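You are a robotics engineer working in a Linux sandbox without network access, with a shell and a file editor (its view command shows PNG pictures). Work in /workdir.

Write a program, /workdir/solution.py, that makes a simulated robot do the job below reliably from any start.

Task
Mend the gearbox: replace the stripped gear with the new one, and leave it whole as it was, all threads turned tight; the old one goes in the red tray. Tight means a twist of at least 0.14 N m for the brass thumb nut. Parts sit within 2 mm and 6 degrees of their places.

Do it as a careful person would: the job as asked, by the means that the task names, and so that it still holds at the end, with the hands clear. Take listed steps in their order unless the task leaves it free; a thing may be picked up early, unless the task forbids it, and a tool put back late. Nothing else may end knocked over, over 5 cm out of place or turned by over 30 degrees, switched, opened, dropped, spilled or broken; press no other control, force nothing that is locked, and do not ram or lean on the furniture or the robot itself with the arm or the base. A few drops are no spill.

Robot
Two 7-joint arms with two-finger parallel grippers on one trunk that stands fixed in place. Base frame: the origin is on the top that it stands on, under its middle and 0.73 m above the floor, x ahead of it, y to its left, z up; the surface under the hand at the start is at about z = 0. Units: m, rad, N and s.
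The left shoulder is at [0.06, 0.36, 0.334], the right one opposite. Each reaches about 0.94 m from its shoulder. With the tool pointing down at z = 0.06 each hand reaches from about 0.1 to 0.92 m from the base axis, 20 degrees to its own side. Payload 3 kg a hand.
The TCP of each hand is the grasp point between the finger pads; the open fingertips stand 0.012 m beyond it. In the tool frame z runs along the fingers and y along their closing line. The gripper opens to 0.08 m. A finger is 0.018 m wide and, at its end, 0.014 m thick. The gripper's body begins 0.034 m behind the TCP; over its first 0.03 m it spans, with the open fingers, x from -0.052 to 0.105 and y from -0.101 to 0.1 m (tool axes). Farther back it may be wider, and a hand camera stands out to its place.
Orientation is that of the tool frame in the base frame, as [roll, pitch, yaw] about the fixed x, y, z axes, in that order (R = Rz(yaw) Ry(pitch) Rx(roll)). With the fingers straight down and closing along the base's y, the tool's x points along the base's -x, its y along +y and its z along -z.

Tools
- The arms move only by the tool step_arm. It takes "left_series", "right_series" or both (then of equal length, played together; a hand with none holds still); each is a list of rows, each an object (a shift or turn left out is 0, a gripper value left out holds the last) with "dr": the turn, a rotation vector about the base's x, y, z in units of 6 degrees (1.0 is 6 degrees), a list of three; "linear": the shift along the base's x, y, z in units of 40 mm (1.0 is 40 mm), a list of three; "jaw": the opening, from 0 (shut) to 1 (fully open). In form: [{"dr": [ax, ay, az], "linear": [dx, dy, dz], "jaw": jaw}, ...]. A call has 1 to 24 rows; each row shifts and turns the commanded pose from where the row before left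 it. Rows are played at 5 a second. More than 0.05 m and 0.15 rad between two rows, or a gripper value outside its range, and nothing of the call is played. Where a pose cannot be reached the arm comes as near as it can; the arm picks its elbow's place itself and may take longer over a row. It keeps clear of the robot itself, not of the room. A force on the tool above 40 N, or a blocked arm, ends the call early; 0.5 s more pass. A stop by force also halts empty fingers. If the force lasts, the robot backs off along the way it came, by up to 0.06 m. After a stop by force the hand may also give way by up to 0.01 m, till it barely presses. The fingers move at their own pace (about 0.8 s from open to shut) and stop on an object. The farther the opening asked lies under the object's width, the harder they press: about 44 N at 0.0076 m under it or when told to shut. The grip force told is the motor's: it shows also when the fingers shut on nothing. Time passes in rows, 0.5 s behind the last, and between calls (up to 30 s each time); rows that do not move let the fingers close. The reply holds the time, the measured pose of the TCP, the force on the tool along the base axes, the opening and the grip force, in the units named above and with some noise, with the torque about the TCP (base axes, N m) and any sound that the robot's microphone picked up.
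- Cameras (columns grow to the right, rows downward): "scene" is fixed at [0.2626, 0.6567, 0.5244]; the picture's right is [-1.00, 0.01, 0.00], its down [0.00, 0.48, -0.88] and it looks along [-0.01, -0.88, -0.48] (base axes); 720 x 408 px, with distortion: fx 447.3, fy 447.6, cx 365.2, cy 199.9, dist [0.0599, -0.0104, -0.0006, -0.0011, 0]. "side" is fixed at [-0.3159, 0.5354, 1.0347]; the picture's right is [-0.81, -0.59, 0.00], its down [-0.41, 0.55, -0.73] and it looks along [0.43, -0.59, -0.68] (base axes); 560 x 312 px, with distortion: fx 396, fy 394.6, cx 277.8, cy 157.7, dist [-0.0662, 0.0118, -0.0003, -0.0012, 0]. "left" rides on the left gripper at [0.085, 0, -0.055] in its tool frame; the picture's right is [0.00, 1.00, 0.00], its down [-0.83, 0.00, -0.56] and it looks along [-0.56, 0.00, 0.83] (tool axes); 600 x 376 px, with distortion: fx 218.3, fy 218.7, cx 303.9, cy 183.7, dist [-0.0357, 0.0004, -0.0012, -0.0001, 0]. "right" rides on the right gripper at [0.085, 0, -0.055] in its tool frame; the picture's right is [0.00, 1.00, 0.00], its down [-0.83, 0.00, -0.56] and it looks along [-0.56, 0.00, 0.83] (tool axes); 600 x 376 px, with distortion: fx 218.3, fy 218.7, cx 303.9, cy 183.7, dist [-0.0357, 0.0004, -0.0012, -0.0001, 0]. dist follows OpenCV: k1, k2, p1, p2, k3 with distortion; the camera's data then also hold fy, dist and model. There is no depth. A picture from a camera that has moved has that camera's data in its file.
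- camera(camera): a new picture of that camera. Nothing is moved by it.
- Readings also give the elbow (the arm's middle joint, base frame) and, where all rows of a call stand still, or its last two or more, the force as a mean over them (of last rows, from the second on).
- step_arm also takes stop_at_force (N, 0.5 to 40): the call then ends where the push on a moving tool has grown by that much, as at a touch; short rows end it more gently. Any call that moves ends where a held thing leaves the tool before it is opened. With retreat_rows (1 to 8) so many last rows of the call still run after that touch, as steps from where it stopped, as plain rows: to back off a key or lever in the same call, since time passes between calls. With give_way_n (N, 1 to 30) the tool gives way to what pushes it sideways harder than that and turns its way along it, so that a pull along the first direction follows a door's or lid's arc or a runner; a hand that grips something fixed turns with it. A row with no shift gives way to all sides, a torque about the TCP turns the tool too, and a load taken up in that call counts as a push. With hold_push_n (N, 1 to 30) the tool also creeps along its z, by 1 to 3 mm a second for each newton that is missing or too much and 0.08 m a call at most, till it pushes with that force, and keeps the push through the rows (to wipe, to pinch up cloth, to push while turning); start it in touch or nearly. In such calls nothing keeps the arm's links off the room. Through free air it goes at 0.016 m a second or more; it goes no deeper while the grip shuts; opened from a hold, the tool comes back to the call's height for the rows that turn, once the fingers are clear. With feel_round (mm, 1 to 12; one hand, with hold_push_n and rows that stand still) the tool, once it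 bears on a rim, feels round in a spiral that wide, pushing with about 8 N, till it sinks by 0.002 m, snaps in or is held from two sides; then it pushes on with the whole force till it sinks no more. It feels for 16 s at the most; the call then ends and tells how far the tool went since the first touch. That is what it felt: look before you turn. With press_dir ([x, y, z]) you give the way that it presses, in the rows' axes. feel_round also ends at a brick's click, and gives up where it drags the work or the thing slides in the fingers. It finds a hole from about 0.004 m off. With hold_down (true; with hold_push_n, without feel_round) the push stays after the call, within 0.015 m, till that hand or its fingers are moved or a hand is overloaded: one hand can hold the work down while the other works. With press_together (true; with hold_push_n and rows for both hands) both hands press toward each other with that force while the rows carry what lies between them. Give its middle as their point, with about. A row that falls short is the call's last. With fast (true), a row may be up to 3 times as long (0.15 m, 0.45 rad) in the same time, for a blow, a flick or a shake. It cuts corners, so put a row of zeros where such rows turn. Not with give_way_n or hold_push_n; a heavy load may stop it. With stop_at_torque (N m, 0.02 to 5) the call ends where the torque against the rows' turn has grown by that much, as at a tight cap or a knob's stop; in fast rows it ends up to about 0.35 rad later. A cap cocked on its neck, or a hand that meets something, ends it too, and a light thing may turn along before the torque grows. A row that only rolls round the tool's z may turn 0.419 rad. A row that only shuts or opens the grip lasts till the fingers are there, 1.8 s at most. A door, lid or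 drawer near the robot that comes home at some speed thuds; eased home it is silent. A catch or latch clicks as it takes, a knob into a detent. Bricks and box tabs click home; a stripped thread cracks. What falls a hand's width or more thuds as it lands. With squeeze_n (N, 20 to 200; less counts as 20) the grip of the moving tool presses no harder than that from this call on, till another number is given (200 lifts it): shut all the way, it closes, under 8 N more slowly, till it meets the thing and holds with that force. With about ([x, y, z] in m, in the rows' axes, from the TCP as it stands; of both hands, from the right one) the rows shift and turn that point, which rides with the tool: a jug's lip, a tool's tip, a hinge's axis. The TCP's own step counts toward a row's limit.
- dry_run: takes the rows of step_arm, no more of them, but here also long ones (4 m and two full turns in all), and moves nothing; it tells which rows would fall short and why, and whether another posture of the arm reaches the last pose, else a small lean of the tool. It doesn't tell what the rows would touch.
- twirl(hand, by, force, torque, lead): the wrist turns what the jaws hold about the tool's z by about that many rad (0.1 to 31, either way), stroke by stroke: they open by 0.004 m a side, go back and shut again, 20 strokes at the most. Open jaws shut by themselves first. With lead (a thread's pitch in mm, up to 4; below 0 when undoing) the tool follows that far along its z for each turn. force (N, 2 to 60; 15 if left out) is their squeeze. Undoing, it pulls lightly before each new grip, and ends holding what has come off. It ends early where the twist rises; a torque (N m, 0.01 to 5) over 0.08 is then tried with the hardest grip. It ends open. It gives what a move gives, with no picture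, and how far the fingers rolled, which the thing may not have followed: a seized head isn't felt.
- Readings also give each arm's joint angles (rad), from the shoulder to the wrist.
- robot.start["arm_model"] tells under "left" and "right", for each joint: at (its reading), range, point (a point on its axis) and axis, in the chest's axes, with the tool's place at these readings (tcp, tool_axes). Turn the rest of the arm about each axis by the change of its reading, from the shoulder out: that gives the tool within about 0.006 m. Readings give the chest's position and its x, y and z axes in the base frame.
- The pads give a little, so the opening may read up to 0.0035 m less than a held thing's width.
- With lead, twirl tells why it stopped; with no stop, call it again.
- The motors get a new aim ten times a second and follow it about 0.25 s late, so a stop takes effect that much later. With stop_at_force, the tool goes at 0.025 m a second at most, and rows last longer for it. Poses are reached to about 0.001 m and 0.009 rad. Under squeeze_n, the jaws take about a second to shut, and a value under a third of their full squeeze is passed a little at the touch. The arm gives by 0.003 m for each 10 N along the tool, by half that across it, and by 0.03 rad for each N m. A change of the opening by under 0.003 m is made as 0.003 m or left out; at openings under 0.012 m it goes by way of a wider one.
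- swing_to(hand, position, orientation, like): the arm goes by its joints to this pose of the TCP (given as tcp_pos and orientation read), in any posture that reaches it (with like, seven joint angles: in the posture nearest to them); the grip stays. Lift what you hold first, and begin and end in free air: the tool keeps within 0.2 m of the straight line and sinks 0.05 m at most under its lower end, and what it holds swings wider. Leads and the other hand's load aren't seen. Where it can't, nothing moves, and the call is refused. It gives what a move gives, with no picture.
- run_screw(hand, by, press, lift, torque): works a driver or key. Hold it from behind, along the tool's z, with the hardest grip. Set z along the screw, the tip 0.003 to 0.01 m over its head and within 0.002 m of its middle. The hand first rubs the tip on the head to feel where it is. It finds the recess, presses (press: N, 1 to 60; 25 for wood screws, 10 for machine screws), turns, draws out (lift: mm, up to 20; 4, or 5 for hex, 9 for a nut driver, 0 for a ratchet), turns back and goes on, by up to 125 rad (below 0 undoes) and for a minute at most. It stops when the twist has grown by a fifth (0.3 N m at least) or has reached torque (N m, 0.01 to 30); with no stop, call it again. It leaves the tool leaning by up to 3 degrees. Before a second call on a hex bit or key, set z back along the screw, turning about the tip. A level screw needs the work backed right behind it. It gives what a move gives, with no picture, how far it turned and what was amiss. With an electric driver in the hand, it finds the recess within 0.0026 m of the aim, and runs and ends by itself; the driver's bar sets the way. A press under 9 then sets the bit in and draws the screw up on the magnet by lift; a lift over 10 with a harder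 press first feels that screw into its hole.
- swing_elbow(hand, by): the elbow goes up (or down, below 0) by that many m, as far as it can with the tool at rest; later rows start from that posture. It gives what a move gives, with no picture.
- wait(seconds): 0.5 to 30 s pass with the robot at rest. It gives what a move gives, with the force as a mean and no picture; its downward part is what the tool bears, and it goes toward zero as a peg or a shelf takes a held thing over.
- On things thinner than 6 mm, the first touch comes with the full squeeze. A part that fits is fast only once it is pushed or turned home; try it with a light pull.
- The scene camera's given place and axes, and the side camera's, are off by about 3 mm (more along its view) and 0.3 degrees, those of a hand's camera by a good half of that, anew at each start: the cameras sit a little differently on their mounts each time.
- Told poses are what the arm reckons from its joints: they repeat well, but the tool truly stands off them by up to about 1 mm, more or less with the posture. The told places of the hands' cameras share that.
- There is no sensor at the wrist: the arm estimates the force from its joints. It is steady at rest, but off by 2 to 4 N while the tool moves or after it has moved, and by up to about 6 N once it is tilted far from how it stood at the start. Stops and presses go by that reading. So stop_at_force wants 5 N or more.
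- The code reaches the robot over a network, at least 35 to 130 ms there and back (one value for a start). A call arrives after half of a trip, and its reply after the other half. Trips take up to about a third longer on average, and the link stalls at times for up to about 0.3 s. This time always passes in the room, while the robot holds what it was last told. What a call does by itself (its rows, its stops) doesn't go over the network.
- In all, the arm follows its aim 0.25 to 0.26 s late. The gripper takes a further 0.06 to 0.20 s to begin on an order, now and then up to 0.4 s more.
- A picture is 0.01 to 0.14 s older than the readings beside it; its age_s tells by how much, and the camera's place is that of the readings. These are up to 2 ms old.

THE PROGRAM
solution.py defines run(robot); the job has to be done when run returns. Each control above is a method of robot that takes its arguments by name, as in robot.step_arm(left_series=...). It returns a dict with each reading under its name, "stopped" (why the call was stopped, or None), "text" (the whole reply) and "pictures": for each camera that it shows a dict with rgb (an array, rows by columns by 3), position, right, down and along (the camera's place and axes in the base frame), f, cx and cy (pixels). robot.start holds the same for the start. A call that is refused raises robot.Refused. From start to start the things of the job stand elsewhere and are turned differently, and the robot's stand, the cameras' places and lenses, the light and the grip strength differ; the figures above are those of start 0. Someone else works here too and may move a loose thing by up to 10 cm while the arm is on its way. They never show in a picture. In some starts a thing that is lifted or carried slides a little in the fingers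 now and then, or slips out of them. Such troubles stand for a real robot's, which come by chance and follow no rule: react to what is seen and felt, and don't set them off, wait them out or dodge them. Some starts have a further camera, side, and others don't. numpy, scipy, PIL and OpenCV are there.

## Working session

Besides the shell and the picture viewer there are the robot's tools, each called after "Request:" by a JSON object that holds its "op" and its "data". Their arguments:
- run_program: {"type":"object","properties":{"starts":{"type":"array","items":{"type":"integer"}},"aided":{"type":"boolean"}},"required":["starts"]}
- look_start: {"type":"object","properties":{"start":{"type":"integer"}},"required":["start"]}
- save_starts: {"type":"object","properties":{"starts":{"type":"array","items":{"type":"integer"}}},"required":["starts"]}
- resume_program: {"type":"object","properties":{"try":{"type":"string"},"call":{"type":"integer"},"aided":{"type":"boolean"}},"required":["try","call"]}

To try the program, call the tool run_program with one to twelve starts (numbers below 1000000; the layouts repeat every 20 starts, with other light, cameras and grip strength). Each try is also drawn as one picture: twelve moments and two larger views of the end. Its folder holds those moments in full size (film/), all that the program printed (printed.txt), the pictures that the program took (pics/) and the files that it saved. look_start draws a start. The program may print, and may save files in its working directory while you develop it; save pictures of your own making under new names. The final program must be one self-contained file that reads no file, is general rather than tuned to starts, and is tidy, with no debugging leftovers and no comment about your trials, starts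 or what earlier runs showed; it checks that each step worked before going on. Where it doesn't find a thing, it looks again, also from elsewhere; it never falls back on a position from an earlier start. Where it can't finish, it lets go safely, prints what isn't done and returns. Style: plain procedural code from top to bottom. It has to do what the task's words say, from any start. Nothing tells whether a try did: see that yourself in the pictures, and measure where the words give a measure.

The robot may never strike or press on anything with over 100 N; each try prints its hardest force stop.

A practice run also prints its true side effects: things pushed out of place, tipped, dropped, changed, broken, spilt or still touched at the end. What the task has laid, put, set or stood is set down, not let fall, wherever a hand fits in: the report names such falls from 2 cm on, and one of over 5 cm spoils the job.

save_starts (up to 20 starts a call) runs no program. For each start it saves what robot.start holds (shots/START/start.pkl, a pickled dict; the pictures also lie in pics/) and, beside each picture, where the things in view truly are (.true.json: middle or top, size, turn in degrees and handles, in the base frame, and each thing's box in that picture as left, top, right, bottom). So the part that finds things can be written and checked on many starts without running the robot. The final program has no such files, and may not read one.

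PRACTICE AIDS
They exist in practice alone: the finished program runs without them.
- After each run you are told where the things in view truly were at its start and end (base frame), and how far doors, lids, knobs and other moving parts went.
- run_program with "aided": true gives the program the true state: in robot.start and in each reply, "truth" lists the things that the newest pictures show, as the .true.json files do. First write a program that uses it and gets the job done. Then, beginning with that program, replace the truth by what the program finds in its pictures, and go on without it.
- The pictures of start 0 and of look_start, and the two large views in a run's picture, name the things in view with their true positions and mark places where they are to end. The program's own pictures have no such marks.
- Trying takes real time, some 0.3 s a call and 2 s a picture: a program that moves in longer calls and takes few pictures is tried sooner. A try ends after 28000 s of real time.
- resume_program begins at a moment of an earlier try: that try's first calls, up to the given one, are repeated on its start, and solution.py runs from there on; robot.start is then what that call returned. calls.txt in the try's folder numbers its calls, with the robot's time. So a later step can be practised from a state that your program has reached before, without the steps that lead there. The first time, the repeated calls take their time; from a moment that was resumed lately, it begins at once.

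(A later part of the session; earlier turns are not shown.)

```bash
cd /workdir && cat src/b_sight.py; cat sm.py tg.py lg.sh off.py
```

```text
# ---------------------------------------------------------------- pictures

def look():
    """A picture by the working hand's camera. The hand's body, at its lower edge, counts as white."""
    picture = S.robot.camera(camera=S.hand)["pictures"][S.hand]
    axes = np.column_stack([picture["right"], picture["down"], picture["along"]])
    rgb = picture["rgb"].astype(np.float32)
    soft = cv2.GaussianBlur(rgb, (0, 0), 0.8) + 4
    tint = np.log(soft[..., [0, 2]] / soft[..., [1]])
    third = tint.shape[1] // 3
    S.whites[S.hand].append(np.median(tint[-14:-2, third:-third], axis=(0, 1)))
    return SimpleNamespace(
        light=cv2.GaussianBlur((rgb / 255) ** 1.5, (0, 0), 0.6),
        tint=np.maximum(tint - np.median(S.whites[S.hand], axis=0), -1.15), likeness={},
        camera=frame(picture["position"], Rotation.from_matrix(axes).as_matrix()),
        focal=np.array([picture["f"], picture["fy"]]), dist=picture["dist"],
        centre=np.array([picture["cx"], picture["cy"]]),
        hand=S.hand, tool=measured(), fingers=fingers(opening()))


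def eye(view):
    """The camera's frame, corrected for how it sits on its mount."""
    return nudged(view.camera, S.mount[view.hand], view.camera[:3, :3])


def project(view, points):
    q = apply(np.linalg.inv(eye(view)), points)
    depth = np.maximum(q[..., 2], 1e-3)
    x, y = q[..., 0] / depth, q[..., 1] / depth
    k1, k2, p1, p2, k3 = view.dist
    r2 = np.minimum(x * x + y * y, 4.0)
    scale = 1 + r2 * (k1 + r2 * (k2 + r2 * k3))
    return np.stack([x * scale + 2 * p1 * x * y + p2 * (r2 + 2 * x * x),
                     y * scale + 2 * p2 * x * y + p1 * (r2 + 2 * y * y)], -1) * view.focal + view.centre


def in_picture(view, pixels):
    """Whether pixels lie in the picture and above the strip that shows the hand's own body."""
    height, width = view.tint.shape[:2]
    return ((pixels > 5) & (pixels < (width - 6, 0.87 * height))).all(-1)


def hides(body, T, points, origin):
    """Which points a solid at T hides from the origin."""
    inverse = np.linalg.inv(T)
    a = apply(inverse, points) @ body.normals.T - body.offsets
    b = body.normals @ apply(inverse, origin) - body.offsets
    share = a / np.where(a == b, 1, a - b)
    enter = np.where((a > 0) & (b <= 0), share, 0).max(1)
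    leave = np.where((a <= 0) & (b > 0), share, 1).min(1)
    return ~((a > 0) & (b > 0)).any(1) & (enter < leave)


# ---------------------------------------------------------------- fitting outlines

def outline(view, pieces, blockers):
    """The points of the pieces' edges that show in a view, and their normals in the picture.

    A piece is a pair of a shape and its frame. Blockers are pieces that only hide.
    """
    origin = eye(view)[:3, 3]
    bodies = [(body, T) for shape, T in pieces for body in shape]
    found = []
    for owner, (body, T) in enumerate(bodies):
        sight = apply(np.linalg.inv(T), origin) - body.edges[:, :3]
        first, second = ((sight * body.edges[:, k:k + 3]).sum(1) > 0 for k in (6, 9))
        edges = body.edges[(first != second) | (first & (body.edges[:, 15] > 0))]
        found.append(np.column_stack([apply(T, edges[:, :3]), edges[:, 3:6] @ T[:3, :3].T,
                                      apply(T, edges[:, 12:15]), np.full(len(edges), owner)]))
    found = np.vstack(found)
    found = found[in_picture(view, project(view, found[:, :3]))]
    bodies += [(body, T) for shape, T in [*blockers, (view.fingers, view.tool)] for body in shape]
    for owner, (body, T) in enumerate(bodies):
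        found = found[~hides(body, T, found[:, 6:9], origin) | (found[:, 9] == owner)]
    points = found[:, :3]
    along = unit(project(view, points + 1e-4 * found[:, 3:6]) - project(view, points))
    return points, np.column_stack([-along[:, 1], along[:, 0]])


def contrast(change):
    red, green, blue = np.moveaxis(change, -1, 0)
    return np.sqrt(change.mean(-1) ** 2 + 4 * (red - green) ** 2 + 2.25 * (blue - green) ** 2) / 1.5


def nearest_edges(view, pixels, normals, reach):
    """For each pixel, how far along its normal the likeliest edge lies, and how clear that is."""
    steps = np.arange(-reach - 3, reach + 3.01, 0.5)
    profile = 0
    for aside in (-1, 0, 1):
        starts = pixels + aside * normals[:, ::-1] * (1, -1)
        at = (starts[:, None] + steps[:, None] * normals[:, None]).astype(np.float32)
        profile = profile + cv2.remap(view.light, at[..., 0], at[..., 1], cv2.INTER_CUBIC,
                                      borderMode=cv2.BORDER_REPLICATE) / 3
    level = uniform_filter1d(profile, 15, axis=1, mode="nearest")[:, 1:-1] + 0.01
    change, steps, each = profile[:, 2:] - profile[:, :-2], steps[1:-1], np.arange(len(pixels))
    size = contrast(change / level)
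    inner = size[:, 4:-4]
    peak = (inner >= size[:, 3:-5]) & (inner > size[:, 5:-3])
    k = np.argmax(peak * np.sqrt(inner) * np.exp(-0.85 * (steps[4:-4] / reach) ** 2), 1) + 4
    found = peak[each, k - 4]
    size = contrast(change / level[each, k][:, None])
    k += np.argmax([size[each, k + j] for j in range(-2, 3)], 0) - 2
    before, top, after = size[each, k - 1], size[each, k], size[each, k + 1]
    fine = np.clip(0.25 * (before - after) / np.minimum(before - 2 * top + after, -1e-9), -0.5, 0.5)
    return found * (steps[k] + fine), found * np.clip((top - 0.02) / 0.08, 0, 1)


def locate(views, pieces, T, spread, blockers=(), axes=np.eye(3), reaches=(6, 4, 3, 2, 2),
           calibrate=False):
    """Fits pieces that ride on the frame T to the edges in the views.

    spread tells how far T may be off, in shift and turn along the axes. With calibrate the camera's
    seat on the hand is fitted too. Returns the better T and the share of the outline that was found.
    """
    hand = views[0].hand
    spread = np.maximum([*spread, *([0.002] * 3 + [0.004] * 3 if calibrate else [])], 1e-7)
    x = np.zeros(len(spread))

    def place(x):
        if calibrate:
            S.mount[hand] = x[6:]
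        return nudged(T, x[:6], axes)

    def misses(x):
        now = place(x)
        return np.concatenate([(project(view, apply(now, points)) * normals).sum(1) - target
                               for view, points, normals, target in seen])

    for reach in reaches:
        now, seen, trust = place(x), [], []
        for view in views:
            points, normals = outline(view, [(shape, now @ at) for shape, at in pieces], blockers)
            if len(points):
                pixels = project(view, points)
                offsets, clarity = nearest_edges(view, pixels, normals, reach)
                seen.append((view, apply(np.linalg.inv(now), points), normals,
                             (pixels * normals).sum(1) + offsets))
                trust += list(clarity)
        if len(trust) < 12:
            return T, 0.0
        miss, step = misses(x), 0 * x
        slopes = np.column_stack([(misses(x + 1e-6 * e) - miss) / 1e-6 for e in np.eye(len(x))])
        for power in (1, 1, 2, 2, 2, 2):
            weighted = slopes.T * (trust / (1 + (4 * (miss + slopes @ step) / reach) ** 2) ** power)
            step = np.linalg.solve(weighted @ slopes + np.diag(spread ** -2),
                                   -weighted @ miss - x / spread ** 2)
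        x = x + step
    return place(x), np.mean(trust * (np.abs(miss + slopes @ step) < 0.8))


def gearbox(but=None):
    """The pieces of the gearbox as it now stands, in its own frame."""
    return [(STAND, frame())] + [(PARTS[name].shape, raised(PARTS[name].seat, height))
                                 for name, height in S.fitted.items() if name != but]


def surroundings(but=None):
    """The pieces of all that is known to stand about."""
    return ([(shape, S.box @ at) for shape, at in gearbox(but)]
            + [(PARTS[name].shape, T) for name, T in S.loose.items() if name != but])


def in_hand(view):
    return [(PARTS[S.held].shape, view.tool @ S.grip)] if S.held else []


def locate_part(views, name, T, spread, **options):
    blockers = surroundings(name) + (in_hand(views[0]) if name != S.held else [])
    return locate(views, [(PARTS[name].shape, frame())], T, spread, blockers, **options)


# ---------------------------------------------------------------- finding by colour

# A map of the table as seen from above.
CELL = 0.002
MAP = np.stack(np.meshgrid(np.arange(0.0, 0.66, CELL), np.arange(-0.7, 0.7, CELL), indexing="ij"), -1)


def likeness(view, colour):
    if colour not in view.likeness:
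        distance = (((view.tint - colour[0]) / colour[1]) ** 2).sum(-1)
        view.likeness[colour] = np.exp(-0.5 * distance).astype(np.float32)
    return view.likeness[colour]


def within(points, x0, x1, y0, y1):
    return ((points > (x0 * MM, y0 * MM)) & (points < (x1 * MM, y1 * MM))).all(-1)


def plate_pattern(points):
    """Where the stand's plate shows, and where it must not."""
    plate = within(points, -55, 70, -60, 140)
    covered = within(points, -22, 38, -38, 140) | within(points, -30, 62, 45, 140)
    return plate & ~covered, covered | (within(points, -70, 85, -75, 130) & ~plate)


def tray_pattern(points):
    tray = within(points, -60, 60, -50, 50)
    return tray, within(points, -80, 80, -70, 70) & ~tray


def find_pattern(views, colour, height, pattern):
    """The likeliest places of a level pattern of one colour: (score, frame), best first."""
    points = np.dstack([MAP, np.full(MAP.shape[:2], height)])
    total, count = 0, 0
    for view in views:
        pixels = project(view, points).astype(np.float32)
        shown = in_picture(view, pixels)
        total = total + shown * cv2.remap(likeness(view, colour), pixels, None, cv2.INTER_LINEAR)
        count = count + shown
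    plan = (total / np.maximum(count, 1)).astype(np.float32)
    grid = (np.moveaxis(np.mgrid[-85:86, -85:86], 0, -1)) * CELL
    rotations = [turn(yaw * UP) for yaw in np.radians(np.arange(0, 360, 6))]
    scores = []
    for rotation in rotations:
        inside, outside = pattern(grid @ rotation[:2, :2])
        kernel = (inside / inside.sum() - outside / outside.sum()).astype(np.float32)
        scores.append(cv2.filter2D(plan, -1, kernel, borderType=cv2.BORDER_CONSTANT))
    score, which, places = np.max(scores, 0), np.argmax(scores, 0), []
    for _ in range(12):
        best = np.unravel_index(score.argmax(), score.shape)
        places.append((score[best], frame([*MAP[best], 0], rotations[which[best]])))
        score[np.linalg.norm(MAP - MAP[best], axis=-1) < 0.035] = 0
    return places


def on_twin(name, points):
    """Which points lie on another part of the same colour, whose place is known."""
    known = {**S.loose, **{other: seat_of(other) for other in S.fitted}}
    taken = np.zeros(points.shape[:-1], bool)
    for other, T in known.items():
        if other != name and PARTS[other].colour == PARTS[name].colour:
            taken |= np.linalg.norm(points - apply(T, PARTS[other].middle), axis=-1) < 0.016
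    return taken


def blobs(views, name, around=None):
    """Places where at least two views show a patch of the part's colour and size, best first."""
    part = PARTS[name]
    places = MAP[::2, ::2].reshape(-1, 2)
    if around is not None:
        places = places[np.linalg.norm(places - around[:2], axis=1) < 0.11]
    points = np.vstack([np.column_stack([places, np.full(len(places), z)])
                        for z in np.arange(0.008, 0.125, 0.008)])
    scores = []
    for view in views:
        sums = cv2.integral(likeness(view, part.colour))
        pixels = project(view, points)
        radius = part.size * view.focal[0] / np.linalg.norm(points - view.camera[:3, 3], axis=1)
        patches = []
        for share in (0.7, 1.4, 2.2):
            (x0, y0), (x1, y1) = (np.clip(np.round(pixels + 0.5 + side * share * radius[:, None]), 0,
                                          view.tint.shape[1::-1]).astype(int).T for side in (-1, 1))
            patches.append((sums[y1, x1] + sums[y0, x0] - sums[y0, x1] - sums[y1, x0],
                            (x1 - x0) * (y1 - y0)))
        (core, core_area), (near, near_area), (wide, wide_area) = patches
        score = core / np.maximum(core_area, 1) - 1.5 * (wide - near) / np.maximum(wide_area - near_area, 1)
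        scores.append(score * in_picture(view, pixels))
    score = np.sort(scores, 0)[-2:].mean(0) + np.sort(scores, 0)[-2]
    score *= np.where(points[:, 0] < S.back, 1, 0.5) * np.where(points[:, 2] < 0.036, 1, 0.7)
    score[on_twin(name, points)] = 0
    found = []
    while len(found) < 5 and score.max() > 0.3:
        found.append(points[score.argmax()])
        score[np.linalg.norm(points[:, :2] - found[-1][:2], axis=1) < 2 * part.size] = 0
    return found


def silhouette(view, name, T):
    """The pixels that a part at T covers, and those in a band round it."""
    mask = np.zeros(view.tint.shape[:2], np.uint8)
    for body in PARTS[name].shape:
        pixels = np.clip(project(view, apply(T, body.corners)), -1000, 2000)
        cv2.fillConvexPoly(mask, cv2.convexHull((16 * pixels).astype(np.int32)), 1, shift=4)
    return mask, cv2.dilate(mask, np.ones((13, 13), np.uint8)) - mask


def coverage(views, name, T):
    """How well the part's colour fills its silhouette at T, and only that."""
    shares = []
    for view in views:
        like, (mask, band) = likeness(view, PARTS[name].colour), silhouette(view, name, T)
        if mask.any() and band.any():
            inside, outside = like[mask > 0], like[band > 0]
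            low = np.median(outside)
            inside, outside = (np.clip((each - low) / max(np.median(inside) - low, 0.4), 0, 1)
                               for each in (inside, outside))
            shares.append(inside.sum() / (len(inside) + outside.sum()))
    return sum(shares) / len(views)


def align(views, name, T):
    """Shifts T to where the part's silhouette best stands out in its colour. Returns it and a score."""
    shifts = np.mgrid[-8:9, -8:9, -8:9].reshape(3, -1).T * 0.002
    middle, score = apply(T, PARTS[name].middle), np.zeros(len(shifts))
    for view in views:
        mask, band = silhouette(view, name, T)
        if mask.any() and band.any():
            x, y, width, height = cv2.boundingRect(mask + band)
            kernel = (mask / mask.sum() - band / band.sum())[y:y + height, x:x + width]
            response = cv2.filter2D(likeness(view, PARTS[name].colour), -1, kernel, anchor=(0, 0))
            pixels = project(view, middle + shifts) - project(view, middle) + (x, y)
            score += cv2.remap(response, pixels[None].astype(np.float32), None, cv2.INTER_LINEAR)[0]
    return frame(shifts[score.argmax()]) @ T, score.max()


def best_first(fits):
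    return sorted(fits, key=lambda fit: -fit[1])


def height_on_pin(name, T):
    """How far above its seat a part at T is, or None if it is not on its pin."""
    x, y, z = apply(np.linalg.inv(seat_of(name)), T[:3, 3])
    return z if np.hypot(x, y) < 0.0025 and -0.008 < z < PARTS[name].entry and tilt_of(T) < 0.12 else None


def recognise(views, name, centre):
    """Tries every way in which a part can lie about a centre. Returns the best pose and its merit."""
    part, heights = PARTS[name], height_map()
    yaws = [turn(yaw * UP) for yaw in np.radians(np.arange(0, 360, 12))]
    if name == "lid":
        sure, maybe = [], yaws
    else:
        sure, maybe = [np.eye(3), turn([np.pi, 0, 0])], [yaw @ turn([0, np.pi / 2, 0]) for yaw in yaws]
    sure, maybe = ([align(views, name, frame(centre - rotation @ part.middle, rotation)) for rotation in ways]
                   for ways in (sure, maybe))
    guesses = [T for T, _ in sure + best_first(maybe)[:5]]
    if np.linalg.norm(centre[:2] - seat_of(name)[:2, 3]) < 2 * part.size:
        guesses += [raised(seat_of(name), height) for height in np.arange(0, part.entry, 0.004)]
    fits = []
    for T in guesses:
        T, quality = locate_part(views, name, T, [0.003] * 3 + [0.06, 0.06, 0.1], reaches=(5, 4, 3, 3, 2, 2))
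        corners, height = apply(T, part.corners), height_on_pin(name, T)
        if height is None:
            doubt = min(0.15, 50 * abs((corners[:, 2] - on_map(heights, corners)).min()))
        else:
            doubt = 0.5 * (height < -0.0018)
        fits.append((T, quality + coverage(views, name, T) + 0.1 * (tilt_of(T) < 0.2) - doubt))
    return best_first(fits)[0]


def sightings(views, name, around=None):
    """The poses in which the views may show a part, and their merits, best first."""
    fits = [recognise(views, name, centre) for centre in blobs(views, name, around)]
    return best_first(fit for fit in fits if not on_twin(name, apply(fit[0], PARTS[name].middle)))


def seat_of(name):
    return S.box @ PARTS[name].seat


import sys,re,glob
for d in sorted(glob.glob('/workdir/runs/%s_*'%sys.argv[1])):
    if len(sys.argv)>2 and d.split('start')[-1] not in sys.argv[2:]: continue
    out=[]; t=0
    for l in open(d+'/printed.txt'):
        m=re.match(r'\s*(\d+\.\d)',l)
        if m: t=float(m.group(1))
        if '=====' in l:
            w=l.split('=====')[1].split()
            if len(w)>1: out.append('\n %d %s:'%(t,' '.join(w).replace('lay_aside','off').replace('put_on','on')))
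        elif 'Setback' in l or 'Not done' in l or 'Error' in l: out.append('[%d %s]'%(t,l.strip().replace('Setback: ','')))
        elif 'sink ->' in l: out.append('%.1f'%(1e3*float(l.split('->')[1].split()[0])))
        elif 'feel_for_pin' in l: out.append('feel')
        elif 'tighten ->' in l: out.append('T' if 'True' in l else 'F')
        elif 'passed its limit' in l: out.append('(%d STOP %s)'%(t,re.search(r'limit at (\d+)',l).group(1)))
        elif 'leant' in l or 'blocked' in l: out.append('(%d leant)'%t)
        elif 'heard' in l: out.append('"%s"'%l.split('heard:')[1].strip()[:20])
        elif 'held_squarely' in l and 'False' in l: out.append('(%d askew)'%t)
        elif 'still_there' in l and 'False' in l: out.append('(%d %s gone)'%(t,l.split('still_there ')[1].split(' #')[0]))
        elif re.search(r' search [a-z]',l) and t>20: out.append('search')
        elif re.search(r' inspect -> False',l): out.append('miss')
        elif re.search(r' swing False',l): out.append('noswing')
    s=' '.join(out); s=re.sub(r'\n \d+ [a-z_ ]+: (?=\n)','',s+' \n')
    print(d.split('/')[-1], s.replace('\n',' |'))
import sys,re,glob
for d in sorted(glob.glob('/workdir/runs/%s_*'%sys.argv[1])):
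    on=False
    for l in open(d+'/printed.txt'):
        if 'tighten ->' in l: on=False; print(d.split('_start')[1], l.split()[0], l.split()[-1][0], ' '.join(seq))
        elif re.search(r' tighten \w+ nut',l): on=True; seq=[]; w0=None
        elif on and ' play ' in l:
            m=re.search(r'F \[(.*?)\] M (\S+) w (\S+)',l); w=float(m.group(3)); fz=float(m.group(1).split(',')[2])
            seq.append('%d'%round(100*float(m.group(2)))+('' if w0 and abs(w-w0)<0.25 else '(%.1f)'%w)+('!' if abs(fz)>8 else ''))
            if not w0 or abs(w-w0)>=0.25: w0=w
#!/bin/bash
# lg.sh run from to [all]
awk -v a=${2:-0} -v b=${3:-9999} '{ if ($1+0>0) t=$1+0; if (t>=a && t<=b && NF) print }' runs/$1/printed.txt | sed 's/hardest press of base, trunk or arm so far/PRESS/; s/stopped in row \([0-9]*\) ([a-z]* hand): /STOP\1 /; s/the force on the tool changed by as much.*/force/; s/  */ /g' | { if [ -n "$4" ]; then cat; else grep -v -E ' play [0-9]+ <.*[0-9]$| play .*PRESS: [0-9]+ N$|in_reach.*True'; fi; } | cut -c1-${W:-200}
"""offline helpers: exec the clean sources, load saved views"""
import pickle,glob,sys,time
exec(''.join(open(f'/workdir/src/{f}.py').read() for f in ('a_shapes','b_sight','c_motion','d_job')))
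np.set_printoptions(suppress=True,precision=2,linewidth=160)
S.mount={'left':np.zeros(6),'right':np.zeros(6)}; S.box=S.tray=S.held=S.grip=None; S.loose={}; S.fitted=dict.fromkeys(["old gear","lid","first nut","second nut","knob"],0); S.whites={'left':[],'right':[]}; S.last={}; S.hand='left'; S.back=0.371; S.calibrated=set()
def load(f,state=False):
    D=pickle.load(open(f,'rb')); h=D.get('hand') or D.get('state',{}).get('hand','left')
    if state:
        for k,x in D['state'].items(): setattr(S,k,x)
        if isinstance(S.fitted,list): S.fitted=dict.fromkeys(S.fitted,0); S.board=S.box
    S.hand=h; S.reading=D['r']; S.robot=SimpleNamespace(camera=lambda camera:{'pictures':{h:D['pic']}})
    v=look(); v.rgb=D['pic']['rgb']; v.truth=D.get('truth') or []; return v
def F(x):
    return '<%.1f %.1f %.1f y%.3f t%.3f>' % (*(x[:3,3]*1e3),heading(x[:3,:3]),tilt_of(x))
def draw(v,pieces,at=None,half=55,sc=5,blockers=()):
    im=cv2.resize((255*(v.rgb[...,::-1]/255.)**0.7).astype(np.uint8),None,fx=sc,fy=sc,interpolation=cv2.INTER_CUBIC)
    if pieces:
        for q in project(v,outline(v,pieces,blockers)[0]): cv2.circle(im,tuple(np.round((q+0.5)*sc-0.5).astype(int)),1,(0,0,255),-1)
    if at is not None:
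        c=np.clip(project(v,np.array(at)),half,np.array([600,376])-half); a=((c-half)*sc).astype(int); im=im[a[1]:a[1]+2*half*sc,a[0]:a[0]+2*half*sc]
    return im[::-1,::-1].copy()
def sheet(ims,cols,f='/tmp/a.png'):
    ims=list(ims)+[0*ims[0]]*(-len(ims)%cols); cv2.imwrite(f,np.vstack([np.hstack(ims[i:i+cols]) for i in range(0,len(ims),cols)]))
TN={'lid':'gearbox lid','knob':'swing knob','new gear':'gear','old gear':'stripped gear','first nut':'brass thumb nut','second nut':'brass thumb nut'}
def true_poses(v,name):
    out=[]
    for t in v.truth:
        if t['name']==TN[name] and 'centre' in t:
            c=np.array(t['centre']); R=turn(np.radians((t.get('yaw') or 0)+90)*UP)
            off={'lid':[0.010,-0.011,0.0105],'knob':[0,0,0.0128],'new gear':[0,0,0.016],'old gear':[0,0,0.016]}.get(name,[0,0,0.007])
            out.append((frame(c-R@off,R),t.get('tilt') or 0))
    return out
def sil(v,name,T):
    mask=np.zeros(v.tint.shape[:2],np.uint8)
    for body in PARTS[name].shape: cv2.fillConvexPoly(mask, cv2.convexHull(np.clip(project(v, apply(T, body.corners)),-1000,2000).astype(np.int32)), 1)
    return mask
```

```bash
cd /workdir && python3 tg.py 022 | cut -c1-220; python3 sm.py 022
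```

```text
1 615.2 F 8(30.4) 8 9 6 5(21.0) -1 5 11 15 15 11 11 12 8 9 10 17 13 10 11 5 9 9 8(31.1)
1 638.2 T 11(30.8) 10 9(19.6) 6 8 11 10 11 9 14 13 9 17 36 30 42 11(30.8)
1 762.9 T 11(30.8) 13 7(19.9) -2 19(19.6) 30 39 46 14(30.8)
13 608.6 F -6(31.1) -17 -14(21.0) 5 -7 13 0(30.8)
13 626.1 F -21(30.8) -32 -21(21.0) -15 -16 -12 -9 -4 1 -14(30.8)
13 639.5 T 1(30.8) -25 -8(20.3) 9 -27(31.1)
13 770.2 T -21(30.8) -17 -6 -10(19.6) 5 18 17 11 23 10 8 12 18(19.9) 23 39(20.3) 1(31.1)
2 577.5 T 6(31.5) 5 2(20.8) 23 34 31 25 26 22 20 26 19(20.5) 14 9(20.0) 2 26 35 45 14(30.7)
2 706.5 T 9(30.7) 14 21(21.0) 8 24 23 9 24 16(20.5) 2 -2(20.0) 7 33 38 40 39 50 23(30.7)
6 584.4 F -7(30.9) -10 -11 -10 -11 -15(19.7) -19 -11 -16 -14 -8 0 -8 -6 -7 -11 -7 -7 -13 -9 -13 -10 -8 -19 -10(30.7)
6 623.9 T -8(30.9) -11 0(19.7) 2 10 12 8 7 17 11 -1 4 5 9 19! -6 8! -2 20 -8(30.7)
6 837.9 T -14(30.9) -12 -21(20.9) 13 14 1 -14 -12 -7(20.4) -28 -35(19.9) -3 15 34 -8(30.7)
6 966.4 F -8(30.9) 7 9(20.3) -2(19.6) 1 -8 -10 -9 -16 -8 -15 -16 -20 -16 -2 1 -8 -22 -15 -20 -4 -2(30.7)
6 991.4 F -30(31.2) -30 -27 -26(19.7) -29 -26 -28 -21 -24 -17 -21 -13 -15 -17 -17 -14 4 -1(30.7)
6 1007.7 T -12(30.9) -14 -32(20.0) -45(19.7) -2 6 18 -11(30.7)
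022_start1  | 48 off knob: "pop"  | 366 on new gear: (391 askew) (397 askew) -0.2  | 447 on lid: 1.6 1.4 -0.1  | 491 on first nut: 0.2 F T  | 640 on second nut: -0.3 T  | 765 on knob: 1.0 "snap"  |
022_start13  | 32 off knob: "pop"  | 347 on new gear: (370 new gear gone) [370 the new gear is not between the jaws.] search -0.8  | 436 on lid: 1.2 1.3 1.5 1.4 -0.3  | 486 on first nut: -0.0 F F T  | 642 on second nut: 0.1 T  | 772 on knob: 1.7 "snap"  |
022_start2  | 36 off knob: "pop"  | 344 on new gear: -0.5  | 399 on lid: 0.9 1.1 -0.6  | 447 on first nut: 2.9 feel -0.6 T  | 580 on second nut: -0.5 T  | 709 on knob: 7.9 feel 1.3 "snap"  |
022_start6  | 4 get_bearings new gear: search  | 44 off knob: "pop" (73 STOP 40)  | 76 off first nut: noswing noswing  | 353 on new gear: -0.1  | 408 on lid: -0.1  | 447 on first nut: -0.3 F T [626 the first nut does not sit in its place.] search -0.3 T  | 840 on second nut: 0.0 F F T  | 1010 on knob: 9.0 feel "snap stopped in row " 0.5  |
```

```bash
cd /workdir && grep -n "put_on first nut" runs/022_start2/printed.txt; ./lg.sh 022_start2 520 660 all | cut -c1-170 | tail -90
```

```text
375: 447.6  ===== put_on first nut
 557.9 . play 1 <309.4 -91.3 85.8 y0.763 t0.004v> lag 0.1 F [-4.4, -1.7, -1.1] M 0.11 w 21.0 29.5
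 559.6 . play 24 <309.6 -91.6 85.8 y-0.252 t0.004v> lag 0.0 F [0.9, -1.6, 0.6] M 0.31 w 20.5 27.5 STOP6 the torque grew by the amount asked; the commanded pose is n
 559.6 . tighten first nut
 563.0 .. play 13 <309.4 -91.3 85.5 y-1.858 t0.002v> lag -0.3 F [2.0, -0.9, -0.4] M 0.06 w 31.5 0.0
 563.8 .. play 1 <309.2 -91.4 85.8 y-1.906 t0.002v> lag 0.0 F [1.0, -1.0, -0.1] M 0.05 w 31.5 0.0
 564.8 .. play 1 <309.3 -91.4 85.8 y-1.906 t0.002v> lag 0.0 F [0.4, 0.0, 1.3] M 0.02 w 20.8 36.5
 565.6 .. play 1 <309.3 -91.4 85.8 y-1.941 t0.002v> lag 0.0 F [0.5, -1.2, -0.4] M 0.23 w 20.8 36.7
 566.4 .. play 1 <309.3 -91.3 85.8 y-1.992 t0.002v> lag 0.0 F [-1.0, 0.3, 0.2] M 0.34 w 20.8 37.2
 567.1 .. play 1 <309.3 -91.3 85.8 y-2.044 t0.002v> lag 0.0 F [-0.2, -1.1, -0.3] M 0.31 w 21.0 37.3
 567.9 .. play 1 <309.2 -91.4 85.8 y-2.097 t0.002v> lag 0.0 F [-0.4, -0.7, -1.1] M 0.25 w 21.0 36.8
 568.7 .. play 1 <309.4 -91.2 85.8 y-2.147 t0.002v> lag 0.0 F [-1.0, 0.8, 2.2] M 0.26 w 21.0 37.0
 569.5 .. play 1 <309.4 -91.2 85.8 y-2.197 t0.002v> lag 0.1 F [-0.9, 0.1, 0.7] M 0.22 w 21.0 37.0
 570.3 .. play 1 <309.3 -91.4 85.8 y-2.248 t0.001v> lag 0.1 F [-0.8, 0.5, -0.2] M 0.2 w 21.0 37.0
 571.0 .. play 1 <309.3 -91.3 85.8 y-2.297 t0.001v> lag 0.1 F [-1.4, 0.7, -0.6] M 0.26 w 20.8 36.9
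 571.8 .. play 1 <309.4 -91.3 85.8 y-2.353 t0.001v> lag 0.1 F [-0.5, -1.1, -1.9] M 0.19 w 20.5 37.0
 572.6 .. play 1 <309.3 -91.4 85.8 y-2.400 t0.003v> lag 0.1 F [0.4, -1.1, -1.6] M 0.14 w 20.5 36.9
 573.4 .. play 1 <309.4 -91.2 85.8 y-2.456 t0.003v> lag 0.1 F [-0.3, -0.9, 0.6] M 0.09 w 20.0 37.3
 574.1 .. play 1 <309.4 -91.3 85.8 y-2.505 t0.002v> lag 0.1 F [0.3, -2.3, 0.1] M 0.02 w 19.8 37.2
 574.9 .. play 1 <309.3 -91.4 85.8 y-2.549 t0.002v> lag 0.1 F [1.1, -1.8, 0.6] M 0.26 w 19.8 37.0
 575.7 .. play 1 <309.5 -91.3 85.8 y-2.590 t0.003v> lag 0.1 F [0.4, -2.8, 0.0] M 0.35 w 19.8 37.1
 576.5 .. play 1 <309.6 -91.2 85.8 y-2.641 t0.003v> lag 0.1 F [0.2, -2.5, 1.9] M 0.45 w 19.8 36.7
 577.5 .. play 1 <309.6 -91.3 85.8 y-2.652 t0.003v> lag 0.1 F [0.6, -2.2, 1.4] M 0.14 w 30.7 0.2
 577.5 . tighten -> True 
 580.3 look 44 <309.8 -90.9 120.9 y-2.652 t0.002v> w 37.7 lid[263, -115, 76] y-90.0 t0 nut[309, -91, 76] y143.0 t0
 580.3 check_seated first nut #44
 580.3 . fit <309.3 -91.6 69.2 y-0.002 t0.000> -> (<309.2 -91.8 68.9 y-0.002 t0.006> 0.7746) 
 580.3 ===== put_on second nut
 580.3 pick second nut left
 580.3 .. in_reach <338.0 -344.5 25.5 y-0.111 t0.000v> -> True 
 580.3 . choose_grasp second nut -> <338.0 -344.5 25.5 y-0.111 t0.000v> 
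 588.5 . look 45 <337.5 -344.1 85.6 y-0.112 t0.004v> w 37.7 nut[338, -344, 16] y105.0 t0
 588.5 .. fit <338.0 -344.5 9.0 y-1.491 t0.000> -> (<338.4 -344.4 9.0 y-1.492 t0.000> 0.6965) 
 588.5 . still_there second nut #45 -> True 
 592.4 . look 46 <338.3 -344.1 25.0 y-0.112 t0.005v> w 37.7 nut[338, -344, 16] y105.0 t0 knob[293, -372, 22] y-164.0 t0
 592.4 .. fit <338.4 -344.4 9.0 y-1.492 t0.000> -> (<339.2 -344.6 8.9 y-1.493 t0.000> 0.5417) 
 592.4 . still_there second nut #46 -> True 
 594.9 look 47 <337.9 -343.6 45.5 y-0.112 t0.004v> w 19.8 held second nut <338.0 -343.6 29.4 y-1.492 t0.001> nut[338, -343, 36] y105.0 t0 knob[293, -372, 22] y-164.0 t0
 594.9 . fit <338.0 -343.6 29.4 y-1.492 t0.001> -> (<338.0 -343.6 29.4 y-1.492 t0.018> 0.5907) 
 594.9 held_squarely #47 -> True 
 594.9 thread_on second nut
 599.9 . look 48 <217.6 -142.6 106.9 y0.566 t0.003v> w 19.8 held second nut <217.7 -142.5 90.8 y-0.815 t0.002> gear[253, -103, 67] y-130.0 t0 lid[263, -115, 76] y-90.0 t0
 599.9 . fit <253.3 -103.6 0.2 y-0.002 t0.000> -> (<253.0 -103.9 0.2 y0.000 t0.000> 0.5516) 
 599.9 .. fit <217.7 -142.5 90.8 y-0.815 t0.002> -> (<218.0 -142.4 90.8 y-0.815 t0.003> 0.6871) 
 599.9 . held_squarely #48 -> True 
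 599.9 . work_in second nut <217.0 -143.9 91.3 y0.564 t0.000v> 0.0035
 600.9 .. play 1 <217.4 -143.7 102.6 y0.564 t0.004v> lag 0.3 F [1.4, 0.8, -2.3] M 0.19 w 19.8 36.7
 601.7 .. play 1 <216.3 -143.6 101.2 y0.564 t0.004v> lag -0.1 F [2.1, 0.1, -2.4] M 0.21 w 19.8 37.1
 602.5 .. play 1 <217.4 -143.8 100.0 y0.566 t0.003v> lag -0.3 F [1.7, 0.2, -2.5] M 0.14 w 19.8 37.5
 603.2 .. play 1 <216.1 -143.5 98.8 y0.564 t0.004v> lag -0.5 F [2.3, -0.3, -2.4] M 0.08 w 19.8 36.6
 604.0 .. play 1 <217.0 -144.7 97.8 y0.566 t0.004v> lag -0.5 F [1.8, -0.7, -2.2] M 0.13 w 19.8 37.0
 604.8 .. play 1 <217.4 -143.7 97.7 y0.566 t0.004v> lag 0.4 F [1.3, -0.7, -2.1] M 0.12 w 19.8 36.3
 604.8 .. sink <217.0 -143.9 91.3 y0.564 t0.000v> 0.0035 0.0018
 605.6 ... play 1 <217.4 -143.9 96.0 y0.566 t0.004v> lag -0.1 F [0.8, -0.4, -1.9] M 0.11 w 19.8 37.3
 606.4 ... play 1 <217.3 -143.9 94.8 y0.564 t0.003v> lag -0.1 F [1.2, -0.5, -2.2] M 0.09 w 19.8 36.4
 607.1 ... play 1 <217.2 -143.9 93.9 y0.564 t0.003v> lag 0.2 F [1.6, -0.1, -1.9] M 0.07 w 19.8 37.1
 608.0 ... play 1 <217.5 -143.5 92.7 y0.564 t0.003v> lag 0.2 F [1.2, 0.6, -2.3] M 0.02 w 19.8 36.9
 608.8 ... play 1 <217.3 -143.3 90.8 y0.564 t0.005v> lag -0.5 F [1.3, -0.1, -3.3] M 0.05 w 19.8 36.8
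 609.5 ... play 1 <217.3 -143.4 90.8 y0.566 t0.005v> lag 0.7 F [1.1, 3.8, 1.2] M 0.05 w 19.8 36.9
 610.3 ... play 1 <217.3 -143.4 90.8 y0.566 t0.005v> lag 1.9 F [0.9, 4.8, 3.7] M 0.04 w 19.8 36.9
 610.3 .. sink -> -0.0004846 
 610.3 . work_in -> True 
 610.3 screw_down second nut
 611.1 . play 1 <217.3 -143.4 90.8 y0.564 t0.003v> lag 0.0 F [1.4, -0.3, -1.5] M 0.06 w 19.8 37.1
 612.1 . play 1 <217.3 -143.4 90.8 y0.564 t0.003v> lag 0.0 F [1.5, -1.3, -1.7] M 0.05 w 37.7 0.1
 613.1 . play 2 <217.3 -143.5 125.8 y0.564 t0.003v> lag -0.0 F [0.6, -0.3, -0.1] M 0.03 w 37.7 0.1
 613.1 . look 49 <217.3 -143.5 125.8 y0.564 t0.003v> w 37.7 lid[263, -115, 76] y-90.0 t0 nut[217, -143, 82] y144.0 t0
 613.1 . fit <253.0 -103.9 0.2 y0.000 t0.000> -> (<252.8 -104.0 0.2 y-0.001 t0.000> 0.579) 
 613.1 . check_seated second nut #49 0.006
 613.1 .. fit <216.8 -143.9 75.2 y-0.001 t0.000> -> (<216.7 -143.9 75.4 y-0.001 t0.004> 0.7143) 
 614.1 . play 1 <216.2 -143.4 126.4 y0.564 t0.003v> lag -0.3 F [0.9, -0.5, 0.3] M 0.07 w 37.7 0.0
 616.2 . play 8 <216.4 -144.0 91.3 y0.566 t0.003v> lag -0.4 F [0.9, -1.6, -0.1] M 0.12 w 37.7 0.0
 618.0 . play 1 <216.4 -143.9 91.2 y0.564 t0.004v> lag -0.5 F [0.9, -1.4, 0.1] M 0.1 w 20.0 16.6
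 621.4 . play 14 <216.8 -144.0 90.2 y1.604 t0.002v> lag 0.6 F [-0.6, -0.7, 1.9] M 0.11 w 20.0 17.1
 625.0 . play 14 <216.3 -143.8 88.6 y0.567 t0.002v> lag -1.0 F [0.3, -0.4, 0.5] M 0.13 w 31.0 0.0
 625.8 . play 1 <217.2 -143.7 89.9 y0.562 t0.002v> lag -1.1 F [0.3, -0.6, 0.1] M 0.14 w 31.0 0.1
 626.6 . play 1 <216.1 -143.6 90.9 y0.562 t0.003v> lag -0.6 F [-0.2, -0.7, 0.3] M 0.16 w 31.0 0.0
 627.3 . play 1 <217.3 -143.9 90.9 y0.562 t0.002v> lag -0.6 F [-0.3, -0.6, 0.3] M 0.13 w 31.0 0.1
 628.7 . play 1 <216.6 -143.7 90.5 y0.562 t0.003v> lag -0.8 F [-2.7, -0.4, 0.7] M 0.13 w 21.3 17.6
 632.2 . play 14 <217.0 -143.9 89.3 y1.612 t0.002v> lag 0.0 F [1.0, 2.4, 3.5] M 0.16 w 21.0 18.6
 636.2 . play 14 <216.7 -144.1 88.1 y0.566 t0.004v> lag -1.2 F [0.2, -1.3, -0.1] M 0.14 w 31.0 0.2
 637.0 . play 1 <216.9 -144.2 89.2 y0.562 t0.003v> lag -1.2 F [0.3, -1.5, 0.4] M 0.11 w 31.0 0.2
 637.8 . play 1 <216.9 -143.9 90.3 y0.562 t0.003v> lag -0.6 F [0.1, -1.6, 0.7] M 0.09 w 31.0 0.0
 639.2 . play 1 <216.8 -143.7 90.1 y0.562 t0.003v> lag -0.6 F [0.2, -1.4, 0.6] M 0.08 w 21.3 18.2
 642.3 . play 13 <216.8 -142.6 88.7 y1.606 t0.002v> lag -1.2 F [0.0, 2.1, 1.3] M 0.09 w 20.0 17.8
 646.4 . play 14 <216.5 -144.2 88.7 y0.569 t0.003v> lag -1.2 F [0.2, -2.1, 0.3] M 0.05 w 31.0 0.0
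 648.3 . play 1 <216.4 -143.8 88.6 y0.564 t0.002v> lag -0.5 F [0.4, -1.7, 0.3] M 0.08 w 21.3 18.3
 651.5 . play 13 <217.0 -143.8 87.5 y1.609 t0.002v> lag -0.8 F [2.7, 1.1, 0.3] M 0.17 w 21.0 18.4
 655.1 . play 14 <217.2 -143.7 87.0 y0.566 t0.004v> lag -1.3 F [-0.2, -0.8, 0.2] M 0.18 w 31.0 0.1
 655.8 . play 1 <216.4 -143.9 88.4 y0.561 t0.004v> lag -0.7 F [0.1, -0.3, 0.3] M 0.16 w 31.0 0.1
 657.2 . play 1 <216.4 -143.9 88.3 y0.561 t0.004v> lag -0.5 F [0.0, -0.3, 0.3] M 0.16 w 21.3 18.4
```

```bash
cd /workdir && for s in 1 2 6 13; do awk '/screw_down/{on=1;n=0;printf "\n%s %s: ", FILENAME,$1} on&&/ play 1[34] </&&!/w 3[01]\./{n++; for(i=1;i<=NF;i++) if($i=="w") printf "%s ",$(i+1)} on&&/ play 24 /{for(i=1;i<=NF;i++){ if($i=="w") printf "N%s",$(i+1); if($i=="row") printf "/r%s",$(i+1)}; printf " "} /tighten ->/{printf "[%s] ",$NF} /check_seated/&&!/0.006/{on=0}' runs/022_start$s/printed.txt; done; echo; cat runs/022_start6/calls.txt | sed -n 70,100p | cut -c1-160
```

```text
runs/022_start1/printed.txt 522.9: 19.9 21.3 19.9 21.3 19.9 21.3 N20.6/r18 [False] N19.9/r10 [True] 
runs/022_start1/printed.txt 675.2: 21.3 19.9 21.0 21.3 19.9 21.0 N21.0 N19.9/r7 [True] 
runs/022_start2/printed.txt 483.5: 20.0 21.3 21.0 20.0 21.0 21.0 N19.8 N20.5/r6 [True] 
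runs/022_start2/printed.txt 610.3: 20.0 21.0 20.0 21.0 20.0 21.0 N21.0 N19.8/r7 [True] 
runs/022_start6/printed.txt 486.7: 20.0 21.1 21.1 20.0 21.1 20.0 N21.0/r4 [False] N21.1 N19.9/r3 [True] 
runs/022_start6/printed.txt 744.7: 21.1 20.0 21.1 21.1 20.0 21.1 N20.9 N19.9/r9 [True] 
runs/022_start6/printed.txt 871.8: 20.0 21.0 20.0 21.3 20.0 21.3 N20.9/r18 [False] N21.1/r8 [False] N19.9/r4 [True] 
runs/022_start13/printed.txt 520.7: 19.9 21.0 19.9 21.0 19.9 21.3 N19.9 N21.0/r11 [False] N19.9/r2 [False] N19.9/r3 [True] 
runs/022_start13/printed.txt 672.0: 21.3 19.9 21.0 19.9 21.3 19.9 N21.0 N19.9/r10 [True] 
70 118.9 s step_arm
71 122.1 s step_arm
72 126.2 s step_arm
73 127.0 s step_arm
74 128.2 s step_arm
75 131.4 s step_arm
76 135.1 s step_arm
77 135.9 s step_arm
78 136.9 s step_arm
79 140.2 s step_arm
80 143.8 s step_arm
81 145.0 s step_arm
82 148.2 s step_arm
83 149.1 s step_arm
84 149.9 s step_arm
85 153.5 s step_arm
86 154.3 s step_arm
87 155.6 s step_arm
88 158.8 s step_arm
89 159.6 s step_arm
90 160.8 s step_arm
91 162.8 s step_arm
92 163.1 s dry_run
93 163.9 s step_arm
94 169.4 s step_arm
95 172.8 s step_arm
96 175.7 s step_arm
97 175.8 s camera
98 178.6 s step_arm
99 181.0 s step_arm
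100 181.8 s step_arm
```

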